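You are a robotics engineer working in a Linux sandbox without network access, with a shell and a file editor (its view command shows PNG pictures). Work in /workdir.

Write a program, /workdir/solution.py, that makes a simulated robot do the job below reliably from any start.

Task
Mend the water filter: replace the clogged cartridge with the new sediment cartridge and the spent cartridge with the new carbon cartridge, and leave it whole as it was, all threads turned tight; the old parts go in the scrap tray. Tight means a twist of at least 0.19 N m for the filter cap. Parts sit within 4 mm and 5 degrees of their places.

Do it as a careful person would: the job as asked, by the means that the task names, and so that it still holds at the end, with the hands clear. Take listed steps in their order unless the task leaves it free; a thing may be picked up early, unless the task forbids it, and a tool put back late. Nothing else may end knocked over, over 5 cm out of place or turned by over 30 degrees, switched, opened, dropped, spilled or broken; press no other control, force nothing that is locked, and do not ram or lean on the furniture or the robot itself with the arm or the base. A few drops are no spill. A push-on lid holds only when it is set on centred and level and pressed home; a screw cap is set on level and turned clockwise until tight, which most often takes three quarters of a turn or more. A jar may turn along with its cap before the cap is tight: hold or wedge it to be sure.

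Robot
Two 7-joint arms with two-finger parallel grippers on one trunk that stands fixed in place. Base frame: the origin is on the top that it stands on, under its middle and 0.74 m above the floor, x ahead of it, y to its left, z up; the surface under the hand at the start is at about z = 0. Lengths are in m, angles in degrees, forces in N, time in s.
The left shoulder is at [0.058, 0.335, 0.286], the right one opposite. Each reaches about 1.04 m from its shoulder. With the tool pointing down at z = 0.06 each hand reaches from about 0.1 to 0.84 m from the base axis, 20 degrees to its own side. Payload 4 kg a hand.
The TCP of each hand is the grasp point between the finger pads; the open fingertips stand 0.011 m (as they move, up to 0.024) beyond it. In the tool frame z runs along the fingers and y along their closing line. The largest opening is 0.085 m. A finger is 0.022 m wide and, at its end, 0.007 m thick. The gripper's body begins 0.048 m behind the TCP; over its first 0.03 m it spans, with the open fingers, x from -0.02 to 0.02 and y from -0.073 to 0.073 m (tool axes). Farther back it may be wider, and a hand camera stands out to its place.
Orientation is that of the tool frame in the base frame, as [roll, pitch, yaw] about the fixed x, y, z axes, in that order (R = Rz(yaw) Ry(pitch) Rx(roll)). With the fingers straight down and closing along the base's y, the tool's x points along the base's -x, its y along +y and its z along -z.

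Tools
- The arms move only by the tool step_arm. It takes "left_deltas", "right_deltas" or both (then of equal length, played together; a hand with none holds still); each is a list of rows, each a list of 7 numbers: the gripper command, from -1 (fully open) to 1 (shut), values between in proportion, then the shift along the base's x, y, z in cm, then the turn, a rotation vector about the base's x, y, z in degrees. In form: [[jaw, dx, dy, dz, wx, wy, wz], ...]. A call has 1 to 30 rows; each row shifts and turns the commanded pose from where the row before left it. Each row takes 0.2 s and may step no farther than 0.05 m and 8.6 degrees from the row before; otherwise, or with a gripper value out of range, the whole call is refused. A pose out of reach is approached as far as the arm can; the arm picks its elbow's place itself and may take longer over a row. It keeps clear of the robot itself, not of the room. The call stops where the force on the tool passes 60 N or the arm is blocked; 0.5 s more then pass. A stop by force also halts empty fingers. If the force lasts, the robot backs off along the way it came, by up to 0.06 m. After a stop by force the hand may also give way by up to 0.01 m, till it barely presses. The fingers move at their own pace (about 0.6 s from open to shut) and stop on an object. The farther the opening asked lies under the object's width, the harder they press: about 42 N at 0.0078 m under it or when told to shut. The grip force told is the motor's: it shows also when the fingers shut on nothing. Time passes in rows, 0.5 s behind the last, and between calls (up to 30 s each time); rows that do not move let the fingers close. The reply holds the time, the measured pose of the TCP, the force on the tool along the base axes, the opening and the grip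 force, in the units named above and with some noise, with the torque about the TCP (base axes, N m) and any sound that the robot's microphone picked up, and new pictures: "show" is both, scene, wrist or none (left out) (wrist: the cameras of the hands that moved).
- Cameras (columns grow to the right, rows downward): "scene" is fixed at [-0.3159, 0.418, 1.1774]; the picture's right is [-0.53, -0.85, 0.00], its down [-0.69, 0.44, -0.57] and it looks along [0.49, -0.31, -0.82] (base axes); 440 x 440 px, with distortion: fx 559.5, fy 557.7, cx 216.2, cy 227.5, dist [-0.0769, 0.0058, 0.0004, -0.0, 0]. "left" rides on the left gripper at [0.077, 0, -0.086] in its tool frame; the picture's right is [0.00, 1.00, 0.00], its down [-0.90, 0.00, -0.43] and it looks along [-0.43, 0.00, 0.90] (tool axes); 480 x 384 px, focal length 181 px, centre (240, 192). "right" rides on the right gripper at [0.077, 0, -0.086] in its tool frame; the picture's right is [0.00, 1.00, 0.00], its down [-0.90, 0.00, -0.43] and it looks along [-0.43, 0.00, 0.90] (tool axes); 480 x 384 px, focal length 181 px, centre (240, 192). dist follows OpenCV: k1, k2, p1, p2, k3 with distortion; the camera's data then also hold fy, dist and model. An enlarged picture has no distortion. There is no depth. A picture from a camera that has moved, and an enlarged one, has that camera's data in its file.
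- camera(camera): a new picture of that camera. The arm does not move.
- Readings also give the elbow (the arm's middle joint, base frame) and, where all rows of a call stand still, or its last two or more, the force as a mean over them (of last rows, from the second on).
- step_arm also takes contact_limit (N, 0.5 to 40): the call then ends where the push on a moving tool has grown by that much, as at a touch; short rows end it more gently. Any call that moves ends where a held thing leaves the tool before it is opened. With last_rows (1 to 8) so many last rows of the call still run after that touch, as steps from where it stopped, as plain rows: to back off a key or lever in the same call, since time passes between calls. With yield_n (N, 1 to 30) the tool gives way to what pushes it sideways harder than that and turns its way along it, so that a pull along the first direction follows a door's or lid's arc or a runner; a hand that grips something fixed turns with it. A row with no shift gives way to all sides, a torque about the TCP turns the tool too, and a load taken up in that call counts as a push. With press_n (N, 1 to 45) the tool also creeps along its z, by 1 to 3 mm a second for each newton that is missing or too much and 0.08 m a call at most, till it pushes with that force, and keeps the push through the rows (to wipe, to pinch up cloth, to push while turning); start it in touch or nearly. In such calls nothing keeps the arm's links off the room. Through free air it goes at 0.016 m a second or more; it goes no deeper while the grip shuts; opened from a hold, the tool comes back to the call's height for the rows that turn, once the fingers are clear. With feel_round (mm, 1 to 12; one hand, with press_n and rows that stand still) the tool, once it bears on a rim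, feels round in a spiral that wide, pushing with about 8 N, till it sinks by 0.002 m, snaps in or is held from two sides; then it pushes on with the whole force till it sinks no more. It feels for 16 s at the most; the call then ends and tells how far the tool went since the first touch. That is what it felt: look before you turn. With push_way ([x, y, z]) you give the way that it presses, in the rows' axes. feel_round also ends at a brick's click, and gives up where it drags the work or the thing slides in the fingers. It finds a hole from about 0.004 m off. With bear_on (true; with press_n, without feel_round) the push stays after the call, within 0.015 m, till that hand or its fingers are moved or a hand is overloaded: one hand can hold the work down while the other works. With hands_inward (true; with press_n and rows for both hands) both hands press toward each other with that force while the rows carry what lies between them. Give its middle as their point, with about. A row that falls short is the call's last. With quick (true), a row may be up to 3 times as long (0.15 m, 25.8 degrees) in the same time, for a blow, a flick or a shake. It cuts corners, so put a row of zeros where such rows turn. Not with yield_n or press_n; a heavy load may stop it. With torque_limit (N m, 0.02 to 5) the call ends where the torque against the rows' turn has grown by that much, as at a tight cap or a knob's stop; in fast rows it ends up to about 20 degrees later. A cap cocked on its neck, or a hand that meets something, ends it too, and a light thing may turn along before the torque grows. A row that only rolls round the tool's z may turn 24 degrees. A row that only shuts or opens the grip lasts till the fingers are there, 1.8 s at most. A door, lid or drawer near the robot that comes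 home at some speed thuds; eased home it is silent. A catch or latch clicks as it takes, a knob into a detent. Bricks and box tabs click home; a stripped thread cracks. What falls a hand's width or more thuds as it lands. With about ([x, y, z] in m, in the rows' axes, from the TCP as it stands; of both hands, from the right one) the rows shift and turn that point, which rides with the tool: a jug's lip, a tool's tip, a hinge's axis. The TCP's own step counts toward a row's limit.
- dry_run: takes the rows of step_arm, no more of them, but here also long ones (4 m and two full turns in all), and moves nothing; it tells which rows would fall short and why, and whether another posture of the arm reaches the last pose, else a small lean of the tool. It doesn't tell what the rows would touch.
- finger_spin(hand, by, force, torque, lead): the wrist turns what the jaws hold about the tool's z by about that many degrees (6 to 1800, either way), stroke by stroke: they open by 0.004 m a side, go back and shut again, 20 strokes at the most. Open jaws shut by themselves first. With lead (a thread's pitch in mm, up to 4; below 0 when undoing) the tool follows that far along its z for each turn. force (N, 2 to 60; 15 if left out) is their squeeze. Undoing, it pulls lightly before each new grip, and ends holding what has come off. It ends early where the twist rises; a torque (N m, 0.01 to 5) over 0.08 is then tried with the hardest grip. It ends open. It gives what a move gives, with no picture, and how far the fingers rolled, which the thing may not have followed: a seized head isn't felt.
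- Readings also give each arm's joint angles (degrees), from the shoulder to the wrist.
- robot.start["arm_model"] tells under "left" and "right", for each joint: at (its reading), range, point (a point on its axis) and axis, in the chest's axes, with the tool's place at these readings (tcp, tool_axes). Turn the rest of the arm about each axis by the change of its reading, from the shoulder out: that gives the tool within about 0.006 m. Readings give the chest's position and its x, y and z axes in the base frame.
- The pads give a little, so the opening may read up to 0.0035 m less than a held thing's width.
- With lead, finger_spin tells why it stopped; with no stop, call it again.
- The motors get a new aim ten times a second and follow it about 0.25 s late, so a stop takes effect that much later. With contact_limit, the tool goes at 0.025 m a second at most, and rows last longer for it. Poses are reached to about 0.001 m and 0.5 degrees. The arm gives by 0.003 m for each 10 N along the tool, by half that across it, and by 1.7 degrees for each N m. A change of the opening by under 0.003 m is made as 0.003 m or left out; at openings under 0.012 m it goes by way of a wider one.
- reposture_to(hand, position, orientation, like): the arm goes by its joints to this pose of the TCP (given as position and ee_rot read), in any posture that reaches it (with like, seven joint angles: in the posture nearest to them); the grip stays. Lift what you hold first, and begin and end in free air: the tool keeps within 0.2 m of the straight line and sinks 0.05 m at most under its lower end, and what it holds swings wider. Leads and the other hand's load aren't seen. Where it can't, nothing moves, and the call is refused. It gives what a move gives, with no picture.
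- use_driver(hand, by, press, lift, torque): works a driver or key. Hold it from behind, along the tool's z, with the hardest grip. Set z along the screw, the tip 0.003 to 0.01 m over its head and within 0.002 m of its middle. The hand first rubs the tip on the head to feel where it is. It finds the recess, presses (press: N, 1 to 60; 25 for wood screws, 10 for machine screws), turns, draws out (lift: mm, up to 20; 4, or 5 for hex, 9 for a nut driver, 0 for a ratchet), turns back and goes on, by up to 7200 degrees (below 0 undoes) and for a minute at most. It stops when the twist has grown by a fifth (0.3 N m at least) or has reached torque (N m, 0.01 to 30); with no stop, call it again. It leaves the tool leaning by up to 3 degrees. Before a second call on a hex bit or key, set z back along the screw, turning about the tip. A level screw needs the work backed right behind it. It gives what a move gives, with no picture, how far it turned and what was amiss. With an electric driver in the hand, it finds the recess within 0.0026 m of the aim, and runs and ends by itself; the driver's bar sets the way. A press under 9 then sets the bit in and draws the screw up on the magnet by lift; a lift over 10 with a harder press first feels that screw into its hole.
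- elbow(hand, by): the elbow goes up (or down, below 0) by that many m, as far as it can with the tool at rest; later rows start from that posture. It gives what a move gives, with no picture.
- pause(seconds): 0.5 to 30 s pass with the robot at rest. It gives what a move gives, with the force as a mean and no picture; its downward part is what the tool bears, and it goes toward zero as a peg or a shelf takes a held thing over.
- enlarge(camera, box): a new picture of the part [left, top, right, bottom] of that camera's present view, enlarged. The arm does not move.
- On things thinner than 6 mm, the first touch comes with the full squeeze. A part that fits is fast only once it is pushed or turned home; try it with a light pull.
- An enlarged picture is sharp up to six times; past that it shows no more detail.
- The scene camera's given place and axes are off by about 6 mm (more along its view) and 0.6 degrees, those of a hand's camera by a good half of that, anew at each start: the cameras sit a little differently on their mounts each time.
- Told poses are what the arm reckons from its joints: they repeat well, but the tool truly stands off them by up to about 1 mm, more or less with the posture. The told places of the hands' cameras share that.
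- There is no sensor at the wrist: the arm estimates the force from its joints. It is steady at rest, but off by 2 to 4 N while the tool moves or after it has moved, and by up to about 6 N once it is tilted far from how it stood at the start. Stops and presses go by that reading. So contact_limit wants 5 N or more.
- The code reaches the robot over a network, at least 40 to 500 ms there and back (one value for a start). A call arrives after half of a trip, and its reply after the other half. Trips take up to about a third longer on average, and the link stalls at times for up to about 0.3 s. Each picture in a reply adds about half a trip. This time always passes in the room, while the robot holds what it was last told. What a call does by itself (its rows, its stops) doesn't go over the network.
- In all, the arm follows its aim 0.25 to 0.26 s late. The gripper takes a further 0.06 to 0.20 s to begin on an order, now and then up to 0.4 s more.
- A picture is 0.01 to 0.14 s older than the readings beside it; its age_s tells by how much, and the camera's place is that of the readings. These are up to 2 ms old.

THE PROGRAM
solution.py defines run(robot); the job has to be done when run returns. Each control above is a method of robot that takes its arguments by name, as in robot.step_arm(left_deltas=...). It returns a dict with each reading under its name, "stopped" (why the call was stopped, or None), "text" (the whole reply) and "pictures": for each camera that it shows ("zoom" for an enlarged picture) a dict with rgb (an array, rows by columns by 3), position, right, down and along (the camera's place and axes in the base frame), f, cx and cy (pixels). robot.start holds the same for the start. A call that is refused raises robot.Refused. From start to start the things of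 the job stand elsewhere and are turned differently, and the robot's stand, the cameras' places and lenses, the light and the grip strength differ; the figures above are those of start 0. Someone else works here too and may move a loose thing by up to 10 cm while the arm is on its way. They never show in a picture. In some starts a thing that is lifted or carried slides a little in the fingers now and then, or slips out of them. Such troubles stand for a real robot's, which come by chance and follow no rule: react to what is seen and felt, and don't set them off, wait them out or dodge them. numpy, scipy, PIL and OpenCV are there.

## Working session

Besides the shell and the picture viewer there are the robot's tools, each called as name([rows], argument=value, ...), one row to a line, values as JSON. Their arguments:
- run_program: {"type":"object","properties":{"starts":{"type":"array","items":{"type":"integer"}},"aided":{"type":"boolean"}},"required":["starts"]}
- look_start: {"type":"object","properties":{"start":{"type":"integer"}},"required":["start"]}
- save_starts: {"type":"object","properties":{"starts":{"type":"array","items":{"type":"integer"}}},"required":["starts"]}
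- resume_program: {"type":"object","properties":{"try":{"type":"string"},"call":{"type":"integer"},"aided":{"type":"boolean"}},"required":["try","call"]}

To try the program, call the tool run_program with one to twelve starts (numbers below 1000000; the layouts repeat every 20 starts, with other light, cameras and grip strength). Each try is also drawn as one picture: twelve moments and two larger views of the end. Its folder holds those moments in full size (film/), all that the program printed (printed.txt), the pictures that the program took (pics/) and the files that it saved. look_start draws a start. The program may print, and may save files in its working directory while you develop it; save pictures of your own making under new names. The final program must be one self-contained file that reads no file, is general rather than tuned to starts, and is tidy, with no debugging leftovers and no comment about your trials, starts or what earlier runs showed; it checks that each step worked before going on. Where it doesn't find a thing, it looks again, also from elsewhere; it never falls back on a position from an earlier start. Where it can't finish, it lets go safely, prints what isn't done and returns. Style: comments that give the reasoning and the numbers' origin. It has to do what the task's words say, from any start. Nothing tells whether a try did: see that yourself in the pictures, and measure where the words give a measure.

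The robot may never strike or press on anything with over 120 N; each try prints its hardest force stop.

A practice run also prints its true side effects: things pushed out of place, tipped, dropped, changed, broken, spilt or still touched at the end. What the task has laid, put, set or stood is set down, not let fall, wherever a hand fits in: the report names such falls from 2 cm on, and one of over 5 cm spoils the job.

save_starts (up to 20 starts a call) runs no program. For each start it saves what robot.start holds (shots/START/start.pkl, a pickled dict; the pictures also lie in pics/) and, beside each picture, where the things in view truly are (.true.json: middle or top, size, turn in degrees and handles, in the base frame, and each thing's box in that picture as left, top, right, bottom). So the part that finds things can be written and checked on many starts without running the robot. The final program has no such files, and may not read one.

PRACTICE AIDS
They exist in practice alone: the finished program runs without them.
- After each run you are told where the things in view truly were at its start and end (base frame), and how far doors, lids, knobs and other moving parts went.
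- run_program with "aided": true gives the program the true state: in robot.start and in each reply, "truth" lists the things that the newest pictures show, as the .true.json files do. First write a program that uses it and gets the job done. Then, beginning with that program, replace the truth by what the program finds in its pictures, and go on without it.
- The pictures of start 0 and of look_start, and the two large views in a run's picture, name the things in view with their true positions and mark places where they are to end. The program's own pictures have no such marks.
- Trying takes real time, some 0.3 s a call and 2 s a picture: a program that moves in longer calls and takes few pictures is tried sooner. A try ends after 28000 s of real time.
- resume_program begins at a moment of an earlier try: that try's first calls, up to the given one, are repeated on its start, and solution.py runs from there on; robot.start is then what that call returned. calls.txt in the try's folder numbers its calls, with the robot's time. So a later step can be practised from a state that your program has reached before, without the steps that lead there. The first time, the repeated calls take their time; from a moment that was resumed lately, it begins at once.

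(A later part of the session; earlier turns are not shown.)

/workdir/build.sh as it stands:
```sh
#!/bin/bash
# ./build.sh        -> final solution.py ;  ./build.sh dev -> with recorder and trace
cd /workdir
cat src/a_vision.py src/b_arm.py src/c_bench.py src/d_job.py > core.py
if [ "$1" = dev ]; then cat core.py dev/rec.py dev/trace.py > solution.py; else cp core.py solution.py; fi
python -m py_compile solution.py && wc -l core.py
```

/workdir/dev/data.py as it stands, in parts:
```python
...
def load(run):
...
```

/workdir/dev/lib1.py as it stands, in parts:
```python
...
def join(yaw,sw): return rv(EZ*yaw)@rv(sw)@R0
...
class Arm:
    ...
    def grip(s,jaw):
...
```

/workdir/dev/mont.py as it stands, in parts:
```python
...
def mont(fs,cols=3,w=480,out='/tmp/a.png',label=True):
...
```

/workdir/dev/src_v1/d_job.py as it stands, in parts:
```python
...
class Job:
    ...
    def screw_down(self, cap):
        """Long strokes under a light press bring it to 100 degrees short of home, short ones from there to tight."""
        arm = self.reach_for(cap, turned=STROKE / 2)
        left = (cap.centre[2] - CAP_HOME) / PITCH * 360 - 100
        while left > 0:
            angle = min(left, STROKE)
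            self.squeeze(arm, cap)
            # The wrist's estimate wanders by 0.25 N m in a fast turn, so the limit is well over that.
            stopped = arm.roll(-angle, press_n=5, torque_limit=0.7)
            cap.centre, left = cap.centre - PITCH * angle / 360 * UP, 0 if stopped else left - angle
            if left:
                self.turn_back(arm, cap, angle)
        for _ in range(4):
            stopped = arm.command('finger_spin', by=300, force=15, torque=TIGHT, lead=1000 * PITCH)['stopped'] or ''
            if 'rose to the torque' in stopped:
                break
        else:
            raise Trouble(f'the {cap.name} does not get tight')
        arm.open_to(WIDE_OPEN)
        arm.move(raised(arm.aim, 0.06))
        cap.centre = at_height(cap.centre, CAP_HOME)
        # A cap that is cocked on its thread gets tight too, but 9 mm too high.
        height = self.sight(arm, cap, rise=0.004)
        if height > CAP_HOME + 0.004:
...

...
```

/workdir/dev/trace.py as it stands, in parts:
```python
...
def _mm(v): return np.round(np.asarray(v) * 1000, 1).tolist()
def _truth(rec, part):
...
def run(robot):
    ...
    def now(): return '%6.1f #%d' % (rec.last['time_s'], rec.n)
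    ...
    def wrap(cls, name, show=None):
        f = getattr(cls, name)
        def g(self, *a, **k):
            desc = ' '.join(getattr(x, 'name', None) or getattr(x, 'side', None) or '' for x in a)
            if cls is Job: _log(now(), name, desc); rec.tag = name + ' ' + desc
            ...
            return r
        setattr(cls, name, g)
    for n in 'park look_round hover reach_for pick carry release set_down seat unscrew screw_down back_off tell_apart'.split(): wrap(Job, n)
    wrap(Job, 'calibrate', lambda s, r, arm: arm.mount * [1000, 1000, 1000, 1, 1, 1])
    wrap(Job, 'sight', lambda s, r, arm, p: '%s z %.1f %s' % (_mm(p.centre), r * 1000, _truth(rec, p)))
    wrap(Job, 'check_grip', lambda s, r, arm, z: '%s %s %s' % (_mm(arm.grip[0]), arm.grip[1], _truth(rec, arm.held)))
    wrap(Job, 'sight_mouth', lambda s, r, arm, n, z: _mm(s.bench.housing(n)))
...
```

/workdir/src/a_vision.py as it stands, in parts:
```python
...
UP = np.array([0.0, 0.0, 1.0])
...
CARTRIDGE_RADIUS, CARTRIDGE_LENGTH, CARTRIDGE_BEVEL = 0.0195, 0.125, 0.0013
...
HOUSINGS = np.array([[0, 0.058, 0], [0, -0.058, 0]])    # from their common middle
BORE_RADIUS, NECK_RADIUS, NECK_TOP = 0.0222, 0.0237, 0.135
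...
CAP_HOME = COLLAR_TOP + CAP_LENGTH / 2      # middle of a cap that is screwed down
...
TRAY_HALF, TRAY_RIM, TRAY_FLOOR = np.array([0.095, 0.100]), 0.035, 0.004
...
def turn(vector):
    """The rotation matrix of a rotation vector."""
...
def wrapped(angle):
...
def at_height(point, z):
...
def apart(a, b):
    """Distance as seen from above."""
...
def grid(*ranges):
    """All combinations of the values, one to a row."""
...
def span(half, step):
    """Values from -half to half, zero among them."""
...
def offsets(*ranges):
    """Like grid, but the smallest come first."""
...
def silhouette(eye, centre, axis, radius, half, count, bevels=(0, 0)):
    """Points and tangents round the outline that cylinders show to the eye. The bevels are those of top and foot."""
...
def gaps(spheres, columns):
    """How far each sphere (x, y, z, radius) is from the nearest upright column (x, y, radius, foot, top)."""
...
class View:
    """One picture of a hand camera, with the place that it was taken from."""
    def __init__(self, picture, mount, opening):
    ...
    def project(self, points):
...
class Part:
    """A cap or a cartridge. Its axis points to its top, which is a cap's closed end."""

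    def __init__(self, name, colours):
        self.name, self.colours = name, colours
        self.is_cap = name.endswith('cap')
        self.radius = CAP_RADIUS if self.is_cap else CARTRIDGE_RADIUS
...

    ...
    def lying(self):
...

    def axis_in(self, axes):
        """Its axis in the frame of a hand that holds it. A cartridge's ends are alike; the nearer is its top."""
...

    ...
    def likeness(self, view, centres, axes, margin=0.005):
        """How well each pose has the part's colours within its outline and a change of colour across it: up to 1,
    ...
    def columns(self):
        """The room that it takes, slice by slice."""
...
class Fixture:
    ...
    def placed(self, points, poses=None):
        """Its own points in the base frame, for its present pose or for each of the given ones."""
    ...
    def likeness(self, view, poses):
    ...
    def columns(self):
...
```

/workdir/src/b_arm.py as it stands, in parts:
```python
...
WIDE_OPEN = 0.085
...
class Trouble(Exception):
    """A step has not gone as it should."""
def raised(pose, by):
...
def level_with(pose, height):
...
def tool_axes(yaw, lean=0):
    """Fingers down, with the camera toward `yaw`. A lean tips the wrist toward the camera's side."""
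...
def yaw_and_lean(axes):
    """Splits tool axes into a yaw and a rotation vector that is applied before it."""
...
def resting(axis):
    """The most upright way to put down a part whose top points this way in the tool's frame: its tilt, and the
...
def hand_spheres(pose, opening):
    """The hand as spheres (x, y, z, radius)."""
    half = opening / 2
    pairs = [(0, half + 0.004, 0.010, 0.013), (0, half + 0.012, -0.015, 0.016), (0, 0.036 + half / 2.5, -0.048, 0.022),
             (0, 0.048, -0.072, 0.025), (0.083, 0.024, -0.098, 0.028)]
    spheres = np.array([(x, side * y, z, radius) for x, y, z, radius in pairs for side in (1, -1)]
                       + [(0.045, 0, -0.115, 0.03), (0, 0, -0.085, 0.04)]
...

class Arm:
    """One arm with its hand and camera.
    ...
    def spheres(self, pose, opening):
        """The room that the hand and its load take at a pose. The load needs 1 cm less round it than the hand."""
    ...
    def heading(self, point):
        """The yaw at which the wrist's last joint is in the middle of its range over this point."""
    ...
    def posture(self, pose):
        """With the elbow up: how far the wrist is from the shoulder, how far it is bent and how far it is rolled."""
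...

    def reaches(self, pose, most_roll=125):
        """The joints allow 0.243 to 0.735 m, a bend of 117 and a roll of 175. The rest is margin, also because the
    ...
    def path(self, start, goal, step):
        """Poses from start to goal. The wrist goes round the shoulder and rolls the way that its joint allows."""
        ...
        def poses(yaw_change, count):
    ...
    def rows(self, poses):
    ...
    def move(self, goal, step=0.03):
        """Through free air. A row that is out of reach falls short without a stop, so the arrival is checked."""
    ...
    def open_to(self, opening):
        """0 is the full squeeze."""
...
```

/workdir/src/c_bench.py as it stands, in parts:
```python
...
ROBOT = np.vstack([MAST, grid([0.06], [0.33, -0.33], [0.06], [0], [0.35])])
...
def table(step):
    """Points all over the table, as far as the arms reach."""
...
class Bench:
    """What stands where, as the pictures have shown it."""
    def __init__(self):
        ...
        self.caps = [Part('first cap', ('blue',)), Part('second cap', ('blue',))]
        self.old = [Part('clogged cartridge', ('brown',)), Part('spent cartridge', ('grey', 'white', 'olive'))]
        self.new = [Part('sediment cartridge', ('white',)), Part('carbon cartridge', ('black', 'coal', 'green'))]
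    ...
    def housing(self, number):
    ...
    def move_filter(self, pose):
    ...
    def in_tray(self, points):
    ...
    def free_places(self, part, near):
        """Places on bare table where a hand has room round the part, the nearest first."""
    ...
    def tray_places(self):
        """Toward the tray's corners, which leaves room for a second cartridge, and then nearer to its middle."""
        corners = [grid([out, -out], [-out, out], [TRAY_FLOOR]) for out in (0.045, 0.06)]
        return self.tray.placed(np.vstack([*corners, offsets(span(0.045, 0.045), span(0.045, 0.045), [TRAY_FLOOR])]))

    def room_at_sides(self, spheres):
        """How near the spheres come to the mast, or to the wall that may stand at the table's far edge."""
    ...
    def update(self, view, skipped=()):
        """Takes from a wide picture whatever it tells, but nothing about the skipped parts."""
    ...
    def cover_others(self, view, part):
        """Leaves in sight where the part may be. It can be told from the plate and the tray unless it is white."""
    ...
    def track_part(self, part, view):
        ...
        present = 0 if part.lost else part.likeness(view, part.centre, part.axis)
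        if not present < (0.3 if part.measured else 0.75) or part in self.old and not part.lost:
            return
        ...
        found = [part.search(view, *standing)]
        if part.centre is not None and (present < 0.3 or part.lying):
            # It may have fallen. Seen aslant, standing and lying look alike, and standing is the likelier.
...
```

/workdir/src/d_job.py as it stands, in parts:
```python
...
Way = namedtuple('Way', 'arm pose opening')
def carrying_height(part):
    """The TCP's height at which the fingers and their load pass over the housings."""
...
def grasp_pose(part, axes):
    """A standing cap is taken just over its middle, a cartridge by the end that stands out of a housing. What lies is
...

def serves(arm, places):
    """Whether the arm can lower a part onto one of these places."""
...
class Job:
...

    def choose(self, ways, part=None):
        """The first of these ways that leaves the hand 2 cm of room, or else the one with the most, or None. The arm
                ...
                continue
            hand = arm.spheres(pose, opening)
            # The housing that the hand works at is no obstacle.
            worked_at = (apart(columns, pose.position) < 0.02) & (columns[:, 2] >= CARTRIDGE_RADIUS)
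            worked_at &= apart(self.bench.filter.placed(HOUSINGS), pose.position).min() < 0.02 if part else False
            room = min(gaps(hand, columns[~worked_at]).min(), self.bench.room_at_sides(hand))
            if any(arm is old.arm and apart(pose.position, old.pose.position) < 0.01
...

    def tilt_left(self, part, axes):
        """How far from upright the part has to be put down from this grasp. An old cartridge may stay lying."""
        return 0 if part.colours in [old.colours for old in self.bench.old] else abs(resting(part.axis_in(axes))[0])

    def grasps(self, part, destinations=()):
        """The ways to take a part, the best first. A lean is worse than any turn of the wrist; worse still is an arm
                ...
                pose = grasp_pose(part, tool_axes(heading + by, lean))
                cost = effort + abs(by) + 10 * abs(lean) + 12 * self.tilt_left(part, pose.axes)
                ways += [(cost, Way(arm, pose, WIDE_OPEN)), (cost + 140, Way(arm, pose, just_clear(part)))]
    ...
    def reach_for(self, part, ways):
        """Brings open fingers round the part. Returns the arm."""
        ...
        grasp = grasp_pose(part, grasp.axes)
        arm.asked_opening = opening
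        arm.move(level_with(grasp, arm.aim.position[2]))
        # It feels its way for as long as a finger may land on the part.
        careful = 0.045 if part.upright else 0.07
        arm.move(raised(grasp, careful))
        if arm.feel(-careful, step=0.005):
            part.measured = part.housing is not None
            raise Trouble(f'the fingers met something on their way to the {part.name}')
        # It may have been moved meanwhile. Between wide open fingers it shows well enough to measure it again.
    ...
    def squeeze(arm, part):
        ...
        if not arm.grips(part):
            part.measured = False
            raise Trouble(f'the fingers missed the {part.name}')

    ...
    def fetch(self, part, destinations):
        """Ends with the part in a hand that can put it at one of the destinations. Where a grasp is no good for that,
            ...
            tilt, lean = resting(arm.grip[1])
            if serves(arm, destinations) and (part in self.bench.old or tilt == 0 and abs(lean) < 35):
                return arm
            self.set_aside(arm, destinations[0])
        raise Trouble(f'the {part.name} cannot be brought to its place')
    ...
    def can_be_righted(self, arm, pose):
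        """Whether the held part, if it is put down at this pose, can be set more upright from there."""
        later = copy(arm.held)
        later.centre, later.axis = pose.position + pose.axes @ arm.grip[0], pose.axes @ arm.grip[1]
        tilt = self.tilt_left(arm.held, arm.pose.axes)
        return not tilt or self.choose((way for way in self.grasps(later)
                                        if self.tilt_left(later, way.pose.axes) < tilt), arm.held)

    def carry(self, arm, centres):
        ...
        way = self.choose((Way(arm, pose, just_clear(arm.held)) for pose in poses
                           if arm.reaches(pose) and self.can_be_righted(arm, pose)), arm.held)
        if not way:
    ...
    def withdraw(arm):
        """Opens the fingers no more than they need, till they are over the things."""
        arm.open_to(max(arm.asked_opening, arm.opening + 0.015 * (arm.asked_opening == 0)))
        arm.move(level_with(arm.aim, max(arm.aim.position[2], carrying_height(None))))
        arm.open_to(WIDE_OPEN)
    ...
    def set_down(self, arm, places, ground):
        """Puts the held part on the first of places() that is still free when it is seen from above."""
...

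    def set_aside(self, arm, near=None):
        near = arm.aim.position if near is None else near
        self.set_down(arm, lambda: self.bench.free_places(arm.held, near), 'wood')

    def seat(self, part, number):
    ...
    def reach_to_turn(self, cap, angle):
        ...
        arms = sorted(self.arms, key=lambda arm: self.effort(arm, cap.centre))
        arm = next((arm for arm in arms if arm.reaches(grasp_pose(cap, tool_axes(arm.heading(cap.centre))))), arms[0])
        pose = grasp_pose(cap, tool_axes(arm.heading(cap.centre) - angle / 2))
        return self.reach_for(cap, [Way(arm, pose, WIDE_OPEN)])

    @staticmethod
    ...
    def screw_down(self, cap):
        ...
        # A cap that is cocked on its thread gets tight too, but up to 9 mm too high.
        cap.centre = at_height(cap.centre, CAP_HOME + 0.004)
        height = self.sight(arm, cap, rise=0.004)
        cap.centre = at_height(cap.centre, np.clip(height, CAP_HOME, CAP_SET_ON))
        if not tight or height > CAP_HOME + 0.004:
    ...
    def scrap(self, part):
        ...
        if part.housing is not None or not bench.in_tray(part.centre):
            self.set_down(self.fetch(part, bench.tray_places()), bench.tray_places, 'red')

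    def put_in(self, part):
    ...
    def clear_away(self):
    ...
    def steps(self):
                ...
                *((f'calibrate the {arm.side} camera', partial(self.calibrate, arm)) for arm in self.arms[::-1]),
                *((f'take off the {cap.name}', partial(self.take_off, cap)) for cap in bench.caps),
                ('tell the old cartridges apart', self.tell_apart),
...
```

```bash
cd /workdir && python - <<'EOF'
def sub(p,*pairs):
    s=open(p).read()
    for a,b in pairs:
        assert s.count(a)==1,(p,s.count(a),a)
        s=s.replace(a,b)
    open(p,'w').write(s)
sub('src/a_vision.py',
("""    def __init__(self, name, colours):
        self.name, self.colours = name, colours
        self.is_cap""","""    def __init__(self, name, colours, is_old=False):
        self.name, self.colours, self.is_old = name, colours, is_old
        self.is_cap"""),
('''    def axis_in(self, axes):''','''    def doubt(self):
        """It has been touched amiss. If it is loose, it may rest otherwise now."""
        self.measured = self.housing is not None

    def axis_in(self, axes):'''))
sub('src/b_arm.py',("most_roll=125","most_roll=145"))
sub('src/c_bench.py',
("""[Part('clogged cartridge', ('brown',)), Part('spent cartridge', ('grey', 'white', 'olive'))]""",
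"""[Part('clogged cartridge', ('brown',), is_old=True),
                    Part('spent cartridge', ('grey', 'white', 'olive'), is_old=True)]"""),
("part in self.old and not part.lost","part.is_old and not part.lost"))
sub('src/d_job.py',
("def choose(self, ways, part=None):","def choose(self, ways, part=None, loaded=False):"),
("""            hand = arm.spheres(pose, opening)
            # The housing that the hand works at is no obstacle.
            worked_at = (apart(columns, pose.position) < 0.02) & (columns[:, 2] >= CARTRIDGE_RADIUS)
            worked_at &= apart(self.bench.filter.placed(HOUSINGS), pose.position).min() < 0.02 if part else False
""","""            hand = arm.spheres(pose, opening) if loaded else hand_spheres(pose, opening)
            # The housing that the hand works at is no obstacle, nor is the plate round it.
            worked_at = (apart(columns, pose.position) < 0.045) & (pose.position[2] > NECK_TOP)
"""),
("self.can_be_righted(arm, pose)), arm.held)","self.can_be_righted(arm, pose)), arm.held, loaded=True)"),
('''    def tilt_left(self, part, axes):
        """How far from upright the part has to be put down from this grasp. An old cartridge may stay lying."""
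        return 0 if part.colours in [old.colours for old in self.bench.old] else abs(resting(part.axis_in(axes))[0])

''',''),
('''def serves(arm, places):''','''def tilt_left(part, axes):
    """How far from upright the part has to be put down from this grasp. An old cartridge may stay lying."""
    return 0 if part.is_old else abs(resting(part.axis_in(axes))[0])


def serves(arm, places):'''),
("12 * self.tilt_left(","12 * tilt_left("),("tilt = self.tilt_left(","tilt = tilt_left("),("if self.tilt_left(later","if tilt_left(later"),
("""        arm.asked_opening = opening
        arm.move(level_with(grasp, arm.aim.position[2]))
        # It feels its way for as long as a finger may land on the part.
        careful = 0.045 if part.upright else 0.07
        arm.move(raised(grasp, careful))
        if arm.feel(-careful, step=0.005):
            part.measured = part.housing is not None
""","""        arm.open_to(opening)
        arm.move(level_with(grasp, arm.aim.position[2]))
        # It feels its way for as long as a finger may land on the part.
        arm.move(raised(grasp, 0.06))
        if arm.feel(-0.06, step=0.005):
            part.doubt()
"""),
("""            part.measured = False
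            raise Trouble(f'the fingers missed""","""            part.doubt()
            raise Trouble(f'the fingers missed"""),
("(part in self.bench.old or tilt == 0","(part.is_old or tilt == 0"),
("""        arm.open_to(max(arm.asked_opening, arm.opening + 0.015 * (arm.asked_opening == 0)))
""","""        if not arm.asked_opening:
            arm.open_to(arm.opening + 0.015)
"""),
("""        arm = next((arm for arm in arms if arm.reaches(grasp_pose(cap, tool_axes(arm.heading(cap.centre))))), arms[0])
        pose = grasp_pose(cap, tool_axes(arm.heading(cap.centre) - angle / 2))
        return self.reach_for(cap, [Way(arm, pose, WIDE_OPEN)])
""","""        return self.reach_for(cap, [Way(arm, grasp_pose(cap, tool_axes(arm.heading(cap.centre) - angle / 2)), WIDE_OPEN)
                                    for arm in arms])
"""),
("""        cap.centre = at_height(cap.centre, CAP_HOME + 0.004)
        height = self.sight(arm, cap, rise=0.004)
""","""        cap.centre = at_height(cap.centre, CAP_HOME)
        height = self.sight(arm, cap, rise=0.008)
"""),
("""            self.set_down(self.fetch(part, bench.tray_places()), bench.tray_places, 'red')
""","""            arm = self.fetch(part, bench.tray_places())
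            try:
                self.set_down(arm, bench.tray_places, 'red')
            except Trouble:
                bench.tray.lost = True      # it may have been moved
                raise
"""))
sub('dev/trace.py',
("""        f = getattr(cls, name)
""","""        f = getattr(cls, name)
        if isinstance(cls.__dict__[name], staticmethod): f = (lambda h: lambda self, *a, **k: h(*a, **k))(f)
"""),
("'park look_round hover","'park look_round examine hover"),
("    wrap(Job, 'check_grip'","    wrap(Bench, 'examine', lambda s, r, p, *a: 'LOST' if p.lost else '%s %s %s' % (_mm(p.centre), p.axis, _truth(rec, p)))\n    wrap(Job, 'check_grip'"))
EOF
./build.sh dev
cat > dev/o9.py <<'EOF'
# kinematic dry run of the planner (no vision): nominal flow and random fallen parts
import sys; sys.path[:0]=['.','dev']
import core; from core import *
import pickle,time,json,glob,types,random
from multiprocessing import Pool
np.set_printoptions(precision=3,suppress=True,linewidth=170)
def truth(i):
    T={}
    for f in glob.glob(f'/workdir/shots/{i}/pics/*.true.json'):
        for t in json.load(open(f))['things']:
            if 'centre' in t: T[t['name']]=t
    return T
class Refused(Exception): pass
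LOG=[]
def note(arm):
    arm.pose=arm.aim
    if arm.held: p=arm.held; p.centre,p.axis=arm.pose.position+arm.pose.axes@arm.grip[0],arm.pose.axes@arm.grip[1]
def follow(self,poses,**o):
    self.parked=False
    R=np.array(self.rows(poses)); assert np.linalg.norm(R[:,1:4],axis=1).max()<5,R
    assert np.linalg.norm(R[:,4:6],axis=1).max()<1e-3 or np.linalg.norm(R[:,4:],axis=1).max()<8.6,R
    for p in poses[1:]:
        d,b,r=self.posture(p); self.wrist_roll+=wrapped(r-self.wrist_roll)
        if self.started and (not 0.243<d<0.735 or b>117 or abs(self.wrist_roll)>178): LOG.append('LIM d%.2f b%d r%d'%(d,b,self.wrist_roll)); break
    self.wrist_roll+=wrapped(self.posture(poses[-1])[2]-self.wrist_roll)
    self.aim=poses[-1]; self.started=True; self.opening=self.asked_opening or 0.04; note(self)
def feel(self,distance,limit=6,step=0):
    hit=bool(self.held) and distance<0
    follow(self,[raised(self.aim,x) for x in np.linspace(0,distance+0.008*hit,9)]); return hit
Arm.follow=follow; Arm.feel=feel; Arm.grips=lambda *a:True; Arm.started=False
def command(self,name,**k):
    if name=='reposture_to': self.wrist_roll=0; self.wound_up=False
    return {'stopped':'rose to the torque'}
Arm.command=command; Arm.enlarge=lambda *a:None
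V=types.SimpleNamespace(cover=lambda *a:None,share=lambda *a:(1,1))
Job.look=lambda *a:V; Job.check_grip=Job.sight_mouth=lambda *a:None
def sight(self,arm,p,rise=0): p.measured=True; return p.centre[2]
Job.sight=sight; Bench.examine=lambda s,p,*a:setattr(p,'measured',True)
_hold=Arm.hold
def hold(self,p):
    y,l=yaw_and_lean(self.pose.axes); LOG.append('%s:%s%d/%d%s'%(p.name[:3],self.side[0],round(wrapped(y-self.heading(p.centre))),round(l[1]),'')); _hold(self,p)
Arm.hold=hold
def setup(i):
    s=pickle.load(open(f'shots/{i}/start.pkl','rb')); T=truth(i); job=Job(types.SimpleNamespace(start=s,Refused=Refused)); b=job.bench; o=''
    for arm in job.arms: b.update(View(s['pictures'][arm.side],arm.mount,arm.opening)); arm.wound_up=False
    o='edge %.2f '%b.table[1,0]
    for f,n,off in zip((b.filter,b.tray,b.leaflet),('water filter','scrap tray','leaflet'),([.028,.009],[0,0],[0,0])):
        o+=f.name[0]+(' -- ' if f.lost else ' %2.0f '%(1000*apart(f.pose[:2]+off,T[n]['centre'])))
        f.pose,f.lost=np.array([*(np.array(T[n]['centre'][:2])-off),T[n]['yaw']+90]),False
    b.move_filter(b.filter.pose)
    for p in b.new:
        o+=p.name[0]+(' -- ' if p.lost else ' %2.0f '%(1000*apart(p.centre,T[p.name]['centre'])))
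        p.centre,p.lost=np.array(T[p.name]['centre']),False
    b.table[1,0]=max(b.table[1,0],0.66)
    c=b.cells; b.bare[:]=(c[:,0]<b.table[1,0])&(np.abs(c[:,1])<0.66)&(gaps(np.column_stack([c,0*c[:,0]]),b.columns())>0.01)&~b.in_tray(c)
    return job,o
def nominal(i):
    LOG.clear(); job,o=setup(i); t0=time.process_time()
    for name,step in job.steps()[3:]:
        if 'apart' in name: continue
        try: step()
        except Trouble as t: LOG.append('TROUBLE %s: %s'%(name,t)); break
    return '%2d %s %s cpu %.1f'%(i,o,' '.join(LOG),time.process_time()-t0)
def fallen(seed):
    rnd=np.random.default_rng(seed); job,o=setup(seed%20); b=job.bench; steps=[s for s in job.steps()[3:] if 'apart' not in s[0]]
    k=rnd.integers(2,8)
    for name,step in steps[:k]: step()
    p=(b.old+b.new+b.caps)[k-2]; src=p.centre; dst=b.tray.pose if p.is_old else b.housing(k%2); LOG.clear()
    while True:
        c=at_height(src+rnd.random()*(at_height(dst,0)-src),0)+at_height(rnd.normal(0,0.1,2),0)
        ax=-UP if p.is_cap and rnd.random()<0.5 else turn(rnd.uniform(0,360)*UP)@[1.0,0,0]
        p.housing=None; p.axis=ax; p.centre=at_height(c,p.half if ax[2] else p.radius)
        col=p.columns()
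        if not b.in_tray(c) and c[0]>0.05 and c[0]<b.table[1,0]-0.03 and gaps(np.column_stack([col[:,:2],0*col[:,0],col[:,2]]),np.vstack([b.columns(p),ROBOT])).min()>0: break
    p.measured=False; t0=time.process_time(); ok=True; o='%3d %s %s %s '%(seed,p.name[:7],p.centre,np.round(ax,1))
    try: steps[k][1](); job.clear_away()
    except Trouble as t: LOG.append('TROUBLE %s'%t); ok=False
    return ok,o+' '.join(LOG)+' cpu %.1f'%(time.process_time()-t0)
if __name__=='__main__':
    if sys.argv[1]=='n': print('\n'.join(Pool(2).map(nominal,range(20))))
    else:
        R=Pool(2).map(fallen,range(int(sys.argv[1])))
        for ok,o in R:
            if not ok or 'LIM' in o or len(sys.argv)>2: print(o)
        print(sum(r[0] for r in R),'of',len(R))
EOF
time python dev/o9.py n
```

```text
1545 core.py
 0 edge 0.68 f -- t -- l 10 s -- c --  fir:l141/0 sec:l141/0 clo:r0/0 spe:r0/0 sed:l0/15 car:l0/0 fir:l0/0 sec:l20/0 cpu 0.9
 1 edge 0.78 f 11 t  6 l  5 s  6 c --  fir:r141/0 sec:l141/0 clo:r0/0 spe:r0/0 sed:r0/0 car:l0/0 fir:r0/0 sec:l0/0 cpu 1.0
 2 edge 0.72 f  9 t  2 l  4 s  4 c  8  fir:r141/0 sec:r141/0 clo:r0/0 spe:r0/0 sed:l0/0 car:l0/0 fir:r-20/0 sec:r0/0 cpu 0.9
 3 edge 0.72 f 10 t  9 l  5 s 11 c 61  fir:r141/0 sec:r141/0 clo:r0/0 spe:r0/0 sed:l0/0 car:l102/40 car:r60/0 fir:r-60/0 sec:r0/0 cpu 1.3
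 4 edge 0.66 f  3 t  5 l  5 s  4 c  5  fir:l141/0 sec:l141/0 clo:r0/0 spe:r0/0 sed:l0/15 car:l20/0 fir:l0/0 sec:l0/0 cpu 0.9
 5 edge 0.68 f -- t -- l 10 s -- c --  fir:l141/0 sec:l141/0 clo:r0/0 spe:r0/0 sed:l0/0 car:l0/15 fir:l0/0 sec:l0/0 cpu 0.9
 6 edge 0.72 f  9 t 10 l 10 s  8 c --  fir:r141/0 sec:r141/0 clo:r0/0 spe:r0/0 sed:l0/0 car:l0/0 fir:r0/0 sec:r-80/0 cpu 1.3
 7 edge 0.78 f  5 t  1 l  1 s  4 c  3  fir:r141/0 sec:r141/0 clo:r0/0 spe:r0/0 sed:l0/0 car:l0/0 fir:r0/0 sec:r0/0 cpu 0.9
 8 edge 0.78 f  5 t  2 l 11 s  5 c  3  fir:r141/0 sec:r141/0 clo:r0/0 spe:r0/0 sed:r0/0 car:l0/15 fir:l0/0 sec:r-20/0 cpu 0.9
 9 edge 0.70 f  4 t  3 l  2 s  3 c  6  fir:r141/0 sec:r141/0 clo:r0/0 spe:r0/0 sed:l0/15 car:l0/0 fir:r0/0 sec:r0/0 cpu 1.1
10 edge 0.78 f  2 t  1 l  2 s -- c 10  fir:r141/0 sec:r141/0 clo:r0/0 spe:r0/0 sed:r0/0 car:l0/0 fir:r0/0 sec:r0/0 cpu 0.9
11 edge 0.76 f  2 t  4 l  5 s  2 c  4  fir:r141/0 sec:r141/0 clo:r0/0 spe:r0/0 sed:l0/0 car:l0/0 fir:l0/0 sec:l0/0 cpu 0.8
12 edge 0.72 f  3 t  4 l  5 s -- c  6  fir:r141/0 sec:r141/0 clo:r0/0 spe:r0/0 sed:l0/30 car:l0/0 fir:r-20/0 sec:r0/0 cpu 0.9
13 edge 0.76 f  9 t  1 l  1 s  8 c 11  fir:r141/0 sec:l141/0 clo:r0/0 spe:r0/0 sed:r0/0 car:l0/0 fir:r0/0 sec:r0/0 cpu 1.0
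14 edge 0.72 f  2 t  3 l  2 s  1 c --  fir:r141/0 sec:l141/0 clo:r0/0 spe:r0/0 sed:r0/0 car:r0/0 fir:r0/0 sec:l0/0 cpu 1.1
15 edge 0.72 f  7 t 11 l  4 s  2 c  5  fir:r141/0 sec:r141/0 clo:r0/0 spe:r0/0 sed:l0/15 car:l0/0 fir:r0/0 sec:r-80/0 cpu 1.2
16 edge 0.74 f  8 t  6 l  5 s -- c  6  fir:r141/0 sec:r141/0 clo:r0/0 spe:r0/0 sed:l0/0 car:l0/0 fir:r0/0 sec:r0/0 cpu 0.9
17 edge 0.72 f  6 t  4 l  7 s -- c --  fir:r141/0 sec:r141/0 clo:r0/0 spe:r0/0 sed:l0/15 car:l0/0 fir:r0/0 sec:r-80/0 cpu 1.3
18 edge 0.66 f 12 t  9 l  6 s -- c 10  fir:r141/0 sec:r141/0 clo:r0/0 spe:r0/0 sed:l0/15 car:l0/0 fir:r0/0 sec:r-80/0 cpu 1.4
19 edge 0.76 f  6 t  1 l 14 s  4 c  8  fir:r141/0 sec:r141/0 clo:r0/0 spe:r0/0 sed:l0/0 car:l0/0 fir:r0/0 sec:r0/0 cpu 0.9
real	0m17.037s
user	0m29.248s
sys	0m1.650s
```

```bash
cd /workdir && time python dev/o9.py 120 | cut -c1-210; python - <<'EOF'
import sys; sys.path[:0]=['.','dev']
from o9 import *
from mont import mont
s=pickle.load(open('shots/3/start.pkl','rb')); T=truth(3); b=Bench(); ims=[]
for side in ('left','right'):
    v=View(s['pictures'][side],np.zeros(6),.085); b.update(v); p=b.new[1]; b.cover_others(v,p)
    print(p.centre,p.axis,T[p.name]['centre'],p.likeness(v,np.array(T[p.name]['centre']),UP), None if p.lost else p.likeness(v,p.centre,p.axis))
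    im=s['pictures'][side]['rgb'][...,::-1].copy(); im[v.clear==0]//=2
    if not p.lost:
        for q in v.project(silhouette(v.eye,p.centre,p.axis,p.radius,p.half,15)[0]): cv2.circle(im,tuple(np.round(q).astype(int)),1,(255,0,255),-1)
    ims.append(im)
mont(ims,2,720)
EOF
```

```text
  1 sedimen [0.233 0.065 0.019] [-1.  -0.3  0. ] sed:r132/0 sed:r-20/0 sed:r-20/0 sed:r-20/0 sed:r-20/0 TROUBLE the sediment cartridge cannot be brought to its place cpu 0.8
  3 first c [ 0.496 -0.214  0.023] [-0. -0. -1.] fir:r-100/0 fir:r-60/0 fir:r-60/0 fir:r-60/0 fir:r-60/0 TROUBLE the first cap cannot be brought to its place cpu 1.8
  4 first c [0.321 0.139 0.029] [-0.7  0.7  0. ] fir:r72/15 fir:l65/40 TROUBLE the left arm has no free way cpu 0.8
  5 first c [0.14  0.108 0.029] [-0.9  0.3  0. ] fir:r82/0 fir:l85/0 fir:l-40/0 fir:l-40/0 fir:l-40/0 TROUBLE the first cap cannot be brought to its place cpu 1.1
 11 clogged [ 0.505 -0.168  0.019] [-0.5 -0.9  0. ] clo:r-142/0 TROUBLE there is no place for the clogged cartridge cpu 0.1
 14 clogged [ 0.197 -0.155  0.019] [ 0. -1.  0.] clo:r39/40 TROUBLE there is no place for the clogged cartridge cpu 0.1
 16 carbon  [0.391 0.279 0.019] [-0.7 -0.7  0. ] car:l53/0 car:l40/0 car:l40/0 car:l40/0 car:l40/0 TROUBLE the carbon cartridge cannot be brought to its place cpu 0.9
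 17 first c [ 0.223 -0.089  0.029] [ 0.5 -0.9  0. ] TROUBLE no hand can get at the first cap cpu 0.0
 21 spent c [ 0.407 -0.201  0.019] [ 1. -0.  0.] TROUBLE no hand can get at the spent cartridge cpu 0.0
 28 carbon  [0.268 0.212 0.019] [ 0.9 -0.4  0. ] car:l7/15 car:l80/0 car:l80/0 car:l80/0 car:l80/0 TROUBLE the carbon cartridge cannot be brought to its place cpu 1.3
 30 clogged [ 0.254 -0.213  0.019] [ 0.2 -1.   0. ] TROUBLE no hand can get at the clogged cartridge cpu 0.0
 31 carbon  [0.336 0.25  0.019] [ 1.  -0.1  0. ] car:l9/15 car:l-80/0 car:l20/0 car:l20/0 car:l20/0 TROUBLE the carbon cartridge cannot be brought to its place cpu 0.8
 34 clogged [ 0.333 -0.518  0.019] [ 0.9 -0.3  0. ] clo:r13/0 TROUBLE there is no place for the clogged cartridge cpu 0.1
 35 clogged [ 0.51  -0.371  0.019] [0.9 0.5 0. ] clo:r33/0 TROUBLE there is no place for the clogged cartridge cpu 0.1
 39 second  [ 0.702 -0.391  0.029] [ 0.1 -1.   0. ] TROUBLE no hand can get at the second cap cpu 0.1
 40 carbon  [0.272 0.273 0.019] [-0.1  1.   0. ] car:l-67/15 car:l40/15 car:l40/15 car:l40/15 car:l40/15 TROUBLE the carbon cartridge cannot be brought to its place cpu 1.1
 44 first c [0.336 0.234 0.023] [-0. -0. -1.] fir:l-120/40 TROUBLE the left arm has no free way cpu 0.9
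 45 second  [0.384 0.186 0.029] [ 0.2 -1.   0. ] sec:l-55/0 sec:l40/0 sec:l40/0 sec:l40/0 sec:l40/0 TROUBLE the second cap cannot be brought to its place cpu 0.9
 48 clogged [ 0.459 -0.146  0.019] [1.  0.1 0. ] clo:r-18/0 TROUBLE there is no place for the clogged cartridge cpu 0.1
 54 spent c [ 0.533 -0.578  0.019] [0.6 0.8 0. ] spe:r79/0 TROUBLE there is no place for the spent cartridge cpu 0.1
 55 second  [ 0.533 -0.182  0.023] [-0. -0. -1.] sec:r-100/40 sec:l41/15 sec:l-20/15 sec:l-20/15 sec:l-20/15 TROUBLE the second cap cannot be brought to its place cpu 0.9
 56 sedimen [0.489 0.531 0.019] [-1.  -0.3  0. ] sed:l-9/0 sed:l40/0 sed:l40/0 sed:l40/0 sed:l40/0 TROUBLE the sediment cartridge cannot be brought to its place cpu 0.9
 60 spent c [ 0.12  -0.139  0.019] [-1.   0.2  0. ] spe:l73/0 spe:l0/0 spe:l0/0 spe:l0/0 spe:l0/0 TROUBLE the spent cartridge cannot be brought to its place cpu 1.7
 61 sedimen [0.177 0.073 0.019] [0.4 0.9 0. ] sed:r-5/0 sed:r-20/0 sed:r-20/0 sed:r-20/0 sed:r-20/0 TROUBLE the sediment cartridge cannot be brought to its place cpu 0.8
 62 sedimen [0.183 0.217 0.019] [ 0.4 -0.9  0. ] sed:r37/-15 sed:r-120/0 sed:r-100/0 sed:r-100/0 sed:r-100/0 TROUBLE the sediment cartridge cannot be brought to its place cpu 2.0
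 64 carbon  [ 0.124 -0.12   0.019] [0.1 1.  0. ] car:l-12/0 car:l40/0 car:l40/0 car:l40/0 car:l40/0 TROUBLE the carbon cartridge cannot be brought to its place cpu 1.1
 65 spent c [ 0.374 -0.335  0.019] [-0.2  1.   0. ] TROUBLE no hand can get at the spent cartridge cpu 0.0
 66 second  [ 0.674 -0.403  0.023] [-0. -0. -1.] TROUBLE no hand can get at the second cap cpu 0.1
 74 spent c [ 0.125 -0.031  0.019] [-0.7  0.7  0. ] spe:r-126/0 TROUBLE there is no place for the spent cartridge cpu 0.1
 78 first c [ 0.41  -0.436  0.029] [0.8 0.6 0. ] fir:r55/0 fir:r-40/0 fir:r-40/0 fir:r-40/0 fir:r-40/0 TROUBLE the first cap cannot be brought to its place cpu 1.7
 81 clogged [0.413 0.13  0.019] [-0.8  0.5  0. ] clo:l-3/0 clo:l-80/0 clo:l-80/0 clo:l-80/0 clo:l-80/0 TROUBLE the clogged cartridge cannot be brought to its place cpu 1.2
 82 first c [ 0.444 -0.028  0.023] [-0. -0. -1.] fir:l80/-30 fir:r-20/0 fir:r-20/0 fir:r-20/0 fir:r-20/0 TROUBLE the first cap cannot be brought to its place cpu 1.4
 83 first c [ 0.487 -0.185  0.023] [-0. -0. -1.] fir:r-120/15 fir:r-60/0 fir:r-60/0 fir:r-60/0 fir:r-60/0 TROUBLE the first cap cannot be brought to its place cpu 1.9
 85 first c [0.188 0.315 0.029] [0.3 1.  0. ] TROUBLE no hand can get at the first cap cpu 0.0
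 91 first c [0.21  0.007 0.029] [ 0.8 -0.6  0. ] TROUBLE no hand can get at the first cap cpu 0.0
 97 clogged [ 0.327 -0.11   0.019] [1.  0.1 0. ] TROUBLE no hand can get at the clogged cartridge cpu 0.0
102 sedimen [0.229 0.242 0.019] [ 1. -0.  0.] TROUBLE no hand can get at the sediment cartridge cpu 0.0
104 first c [0.274 0.141 0.029] [0.2 1.  0. ] fir:r13/0 fir:l105/40 TROUBLE the left arm has no free way cpu 0.6
107 clogged [0.216 0.19  0.019] [ 1. -0.  0.] clo:r106/40 TROUBLE there is no place for the clogged cartridge cpu 0.1
108 clogged [ 0.55  -0.281  0.019] [0.1 1.  0. ] clo:r80/0 TROUBLE there is no place for the clogged cartridge cpu 0.1
113 spent c [ 0.146 -0.271  0.019] [-0.2  1.   0. ] spe:r67/40 TROUBLE there is no place for the spent cartridge cpu 0.1
119 sedimen [ 0.263 -0.016  0.019] [ 0. -1.  0.] TROUBLE no hand can get at the sediment cartridge cpu 0.0
78 of 120
[0.34  0.247 0.062] [0. 0. 1.] [0.334, 0.245, 0.063] 0.8928571428571429 0.7232142857142857
[0.338 0.306 0.019] [0.105 0.995 0.   ] [0.334, 0.245, 0.063] nan 1.0
real	1m44.497s
user	3m10.749s
sys	0m12.065s
```

View /tmp/a.png

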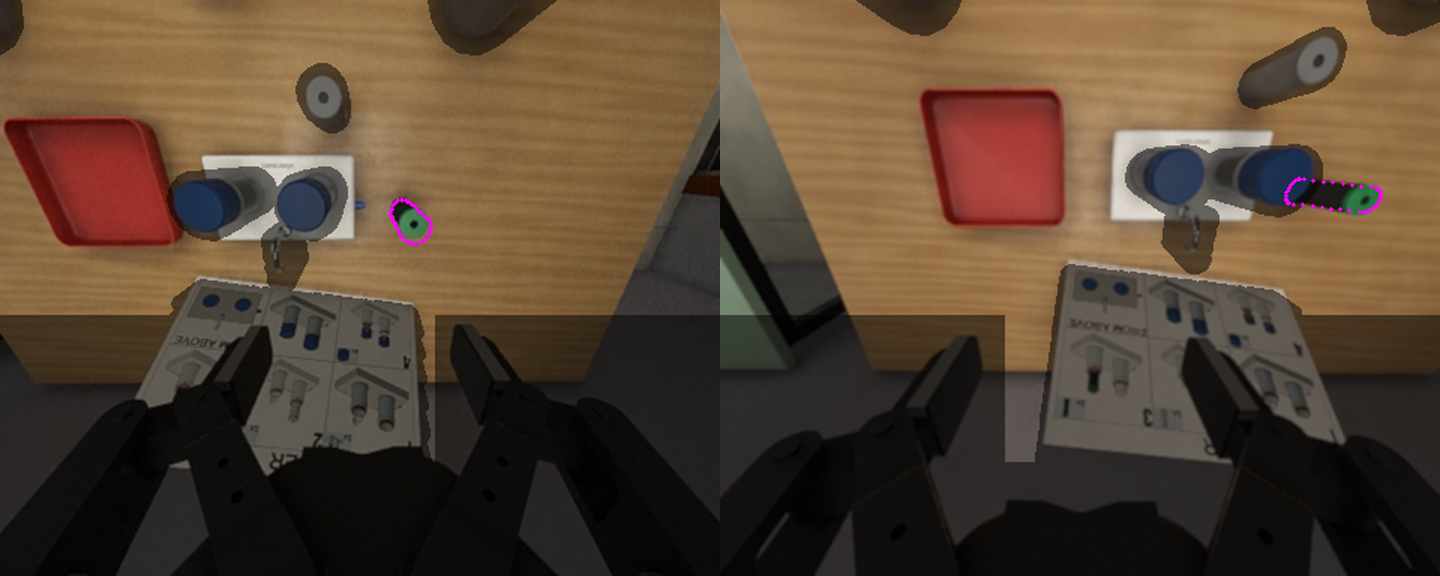

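```bash
cd /workdir && cat > dev/sub.py <<'EOF'
def sub(p,*pairs):
    s=open(p).read()
    for a,b in pairs:
        assert s.count(a)==1,(p,s.count(a),a)
        s=s.replace(a,b)
    open(p,'w').write(s)
EOF
python - <<'EOF'
import sys; sys.path[:0]=['dev']
from sub import sub
sub('src/c_bench.py',("if part.centre is not None and (present < 0.3 or part.lying):","if part.centre is not None and (part.lost or part.lying):"))
sub('src/b_arm.py',("""    pairs = [(0, half + 0.004, 0.010, 0.013), (0, half + 0.012, -0.015, 0.016), (0, 0.036 + half / 2.5, -0.048, 0.022),
             (0, 0.048, -0.072, 0.025), (0.083, 0.024, -0.098, 0.028)]
""","""    pads = [(x, half + 0.0035, z, 0.006) for x, z in product((-0.006, 0.006), (0.016, 0.002))]
    pairs = pads + [(0, half + 0.010, -0.018, 0.014), (0, 0.036 + half / 2.5, -0.048, 0.022), (0, 0.048, -0.072, 0.025),
                    (0.083, 0.024, -0.098, 0.028)]
"""))
sub('src/d_job.py',
('''grasp. An old cartridge may stay lying."""
    return 0 if part.is_old else abs(''','''grasp."""
    return abs('''),
("(part.is_old or tilt == 0 and abs(lean) < 35)","tilt == 0 and abs(lean) < 35"),
('''        """Whether the held part, if it is put down at this pose, can be set more upright from there."""
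        later = copy(arm.held)
        later.centre, later.axis = pose.position + pose.axes @ arm.grip[0], pose.axes @ arm.grip[1]
        tilt = tilt_left(arm.held, arm.pose.axes)
        return not tilt or self.choose((way for way in self.grasps(later)
                                        if tilt_left(later, way.pose.axes) < tilt), arm.held)
''','''        """Whether the held part, put down at this pose, is upright or will be more so after the next grasp."""
        tilt, later = tilt_left(arm.held, arm.pose.axes), copy(arm.held)
        later.centre, later.axis = pose.position + pose.axes @ arm.grip[0], pose.axes @ arm.grip[1]
        way = tilt and self.choose(self.grasps(later), arm.held)
        return not tilt or way and tilt_left(later, way.pose.axes) < tilt
'''),
("""                *((f'take off the {cap.name}'""","""                *((f'measure the {part.name}', partial(self.find, part)) for part in bench.new),
                *((f'take off the {cap.name}'"""))
sub('src/c_bench.py',('''        """Toward the tray's corners, which leaves room for a second cartridge, and then nearer to its middle."""
        corners = [grid([out, -out], [-out, out], [TRAY_FLOOR]) for out in (0.045, 0.06)]
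        return self.tray.placed(np.vstack([*corners, offsets(span(0.045, 0.045), span(0.045, 0.045), [TRAY_FLOOR])]))
''','''        """Toward the tray's corners, which leaves the hand room for a second cartridge."""
        return self.tray.placed(np.vstack([grid([out, -out], [-out, out], [TRAY_FLOOR]) for out in (0.045, 0.06)]))
'''))
sub('dev/o9.py',("if 'apart' not in s[0]]","if 'apart' not in s[0] and 'measure' not in s[0]]"))
EOF
./build.sh dev; time python dev/o9.py 120 | cut -c1-210
```

```text
1545 core.py
  2 second  [0.524 0.4   0.029] [-0.9 -0.4  0. ] TROUBLE no hand can get at the second cap cpu 0.0
 16 carbon  [0.328 0.271 0.019] [0.4 0.9 0. ] TROUBLE no hand can get at the carbon cartridge cpu 0.0
 21 spent c [ 0.407 -0.201  0.019] [ 1. -0.  0.] TROUBLE no hand can get at the spent cartridge cpu 0.0
 39 second  [ 0.702 -0.391  0.029] [ 0.1 -1.   0. ] TROUBLE no hand can get at the second cap cpu 0.1
 44 first c [0.336 0.234 0.023] [-0. -0. -1.] fir:l120/40 TROUBLE the left arm has no free way cpu 1.7
 66 second  [0.376 0.104 0.029] [ 1.  -0.2  0. ] TROUBLE no hand can get at the second cap cpu 0.0
 78 first c [0.322 0.291 0.029] [-0.5 -0.9  0. ] fir:l72/15 fir:l60/40 TROUBLE the left arm has no free way cpu 0.6
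 81 clogged [ 0.245 -0.212  0.019] [0.8 0.6 0. ] clo:l-69/-15 clo:l100/40 clo:l-20/-50 clo:l-20/-50 clo:l-20/-50 TROUBLE the clogged cartridge cannot be brought to its place cpu 1.8
 85 first c [0.188 0.315 0.029] [0.3 1.  0. ] TROUBLE no hand can get at the first cap cpu 0.0
 91 first c [0.21  0.007 0.029] [ 0.8 -0.6  0. ] TROUBLE no hand can get at the first cap cpu 0.0
 97 clogged [ 0.327 -0.11   0.019] [1.  0.1 0. ] TROUBLE no hand can get at the clogged cartridge cpu 0.0
102 sedimen [0.229 0.242 0.019] [ 1. -0.  0.] TROUBLE no hand can get at the sediment cartridge cpu 0.0
104 first c [0.274 0.141 0.029] [0.2 1.  0. ] fir:r13/0 fir:l105/40 TROUBLE the left arm has no free way cpu 0.7
107 of 120
real	1m48.112s
user	3m16.014s
sys	0m11.446s
```

```bash
cd /workdir && python - <<'EOF'
import sys; sys.path[:0]=['dev']
from sub import sub
sub('src/d_job.py',
("self.set_aside(arm, destinations[0])","self.set_aside(arm, destinations)"),
('''    def set_aside(self, arm, near=None):
        near = arm.aim.position if near is None else near
        self.set_down(arm, lambda: self.bench.free_places(arm.held, near), 'wood')
''','''    def set_aside(self, arm, destinations=None):
        """On the table, where an arm can take it on to its destination. If none is given, that is where it is now."""
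        destinations = [arm.aim.position] if destinations is None else destinations
        takers = [other for other in self.arms if serves(other, destinations)] or self.arms

        def places():
            free = self.bench.free_places(arm.held, destinations[0])
            return free[[any(serves(taker, [place]) for taker in takers) for place in free]]
        self.set_down(arm, places, 'wood')
'''))
EOF
./build.sh dev; cat > /tmp/dbg.py <<'EOF'
import sys; sys.path[:0]=['.','dev']
from o9 import *
cr=Job.cross
def cross(self,arm,goal):
    r=cr(self,arm,goal)
    if not r:
        print('FAIL',arm.aim.position,yaw_and_lean(arm.aim.axes),'->',goal.position,yaw_and_lean(goal.axes))
        for height in np.arange(carrying_height(arm.held), 0.5, 0.06):
            start, end = (level_with(pose, max(pose.position[2], height)) for pose in (arm.aim, goal))
            swept = [arm.spheres(pose, arm.opening) for pose in arm.path(start, end, 0.03)]
            sides = [self.bench.room_at_sides(spheres) for spheres in swept]
            print('  %.2f'%height,arm.reaches(end,160),np.array(arm.posture(end)),np.array([min(sides),sides[0],sides[-1]]),gaps(np.vstack(swept),self.bench.columns(arm.held)).min())
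    return r
Job.cross=cross
for s in (44,78,104,81): print(fallen(s))
EOF
python /tmp/dbg.py | cut -c1-200
```

```text
1551 core.py
FAIL [0.336 0.234 0.24 ] (np.float64(100.10195008090017), array([-0., 40.,  0.])) -> [0.562 0.441 0.24 ] (np.float64(-92.622271731599), array([ -0., -50.,   0.]))
  0.24 True [   0.637  100.92  -130.086] [-0.004  0.26   0.023] 0.17596336165969356
  0.30 True [   0.654  107.425 -124.533] [-0.004  0.26   0.023] 0.21372115762890345
  0.36 False [   0.676  114.615 -117.718] [-0.004  0.26   0.023] 0.24169213788829308
  0.42 False [   0.702  122.759 -108.458] [-0.004  0.26   0.023] 0.2737273617647352
  0.48 False [  0.733 133.962 -89.589] [-0.004  0.26   0.023] 0.3108982261739618
FAIL [0.35 0.25 0.38] (np.float64(-16.230060936523557), array([0., 0., 0.])) -> [0.562 0.441 0.24 ] (np.float64(-92.622271731599), array([ -0., -50.,   0.]))
  0.24 True [   0.637  100.92  -130.086] [0.    0.196 0.023] 0.20249265735597824
  0.30 True [   0.654  107.425 -124.533] [0.    0.196 0.023] 0.2161874093424465
  0.36 False [   0.676  114.615 -117.718] [0.    0.196 0.023] 0.22742674007609393
  0.42 False [   0.702  122.759 -108.458] [0.    0.196 0.023] 0.2497595527176124
  0.48 False [  0.733 133.962 -89.589] [0.    0.196 0.023] 0.2861209265945947
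(False, ' 44 first c [0.336 0.234 0.023] [-0. -0. -1.] fir:l120/40 TROUBLE the left arm has no free way cpu 1.9')
FAIL [0.383 0.305 0.24 ] (np.float64(53.79655209830815), array([ 0., 40.,  0.])) -> [0.56  0.455 0.24 ] (np.float64(-90.38967481599607), array([  0., -50.,   0.]))
  0.24 True [   0.636  100.476 -129.757] [-0.019  0.111  0.026] 0.10753204800775637
  0.30 True [   0.653  106.956 -124.187] [-0.019  0.111  0.026] 0.13464533232651735
  0.36 False [   0.675  114.113 -117.377] [-0.019  0.111  0.026] 0.16847852900753948
  0.42 False [   0.702  122.208 -108.179] [-0.019  0.111  0.026] 0.2051159020062849
  0.48 False [  0.732 133.166 -90.041] [-0.019  0.111  0.026] 0.2486297540943802
FAIL [0.35 0.25 0.38] (np.float64(-16.230060936523564), array([0., 0., 0.])) -> [0.56  0.455 0.24 ] (np.float64(-90.38967481599607), array([  0., -50.,   0.]))
  0.24 True [   0.636  100.476 -129.757] [0.004 0.196 0.026] 0.14038407794847954
  0.30 True [   0.653  106.956 -124.187] [0.004 0.196 0.026] 0.14892742752938776
  0.36 False [   0.675  114.113 -117.377] [0.004 0.196 0.026] 0.15803352583173985
  0.42 False [   0.702  122.208 -108.179] [0.004 0.196 0.026] 0.1877157017564558
  0.48 False [  0.732 133.166 -90.041] [0.004 0.196 0.026] 0.2344283117833591
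(False, ' 78 first c [0.322 0.291 0.029] [-0.5 -0.9  0. ] fir:l72/15 fir:l60/40 TROUBLE the left arm has no free way cpu 1.0')
FAIL [0.203 0.165 0.24 ] (np.float64(53.99347232231372), array([-0., 40.,  0.])) -> [0.562 0.435 0.24 ] (np.float64(-92.622271731599), array([ -0., -50.,   0.]))
  0.24 True [   0.634  100.217 -130.117] [-0.004  0.19   0.023] 0.13023411505464347
  0.30 True [   0.651  106.703 -124.573] [-0.004  0.19   0.023] 0.16671446857814307
  0.36 False [   0.673  113.849 -117.823] [-0.004  0.19   0.023] 0.21294445698959272
  0.42 False [   0.699  121.888 -108.792] [-0.004  0.19   0.023] 0.2646345558806282
  0.48 False [  0.73  132.34  -92.108] [-0.004  0.19   0.023] 0.31919140583192246
FAIL [0.35 0.25 0.38] (np.float64(-16.230060936523557), array([0., 0., 0.])) -> [0.562 0.435 0.24 ] (np.float64(-92.622271731599), array([ -0., -50.,   0.]))
  0.24 True [   0.634  100.217 -130.117] [0.001 0.196 0.023] 0.2022504211359309
  0.30 True [   0.651  106.703 -124.573] [0.001 0.196 0.023] 0.21611585062885014
  0.36 False [   0.673  113.849 -117.823] [0.001 0.196 0.023] 0.2285618601785346
  0.42 False [   0.699  121.888 -108.792] [0.001 0.196 0.023] 0.25774737740590015
  0.48 False [  0.73  132.34  -92.108] [0.001 0.196 0.023] 0.293737683797834
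(False, '104 first c [0.274 0.141 0.029] [0.2 1.  0. ] fir:r13/0 fir:l105/40 TROUBLE the left arm has no free way cpu 1.0')
(False, ' 81 clogged [ 0.245 -0.212  0.019] [0.8 0.6 0. ] clo:l-69/-15 TROUBLE there is no place for the clogged cartridge cpu 0.3')
```

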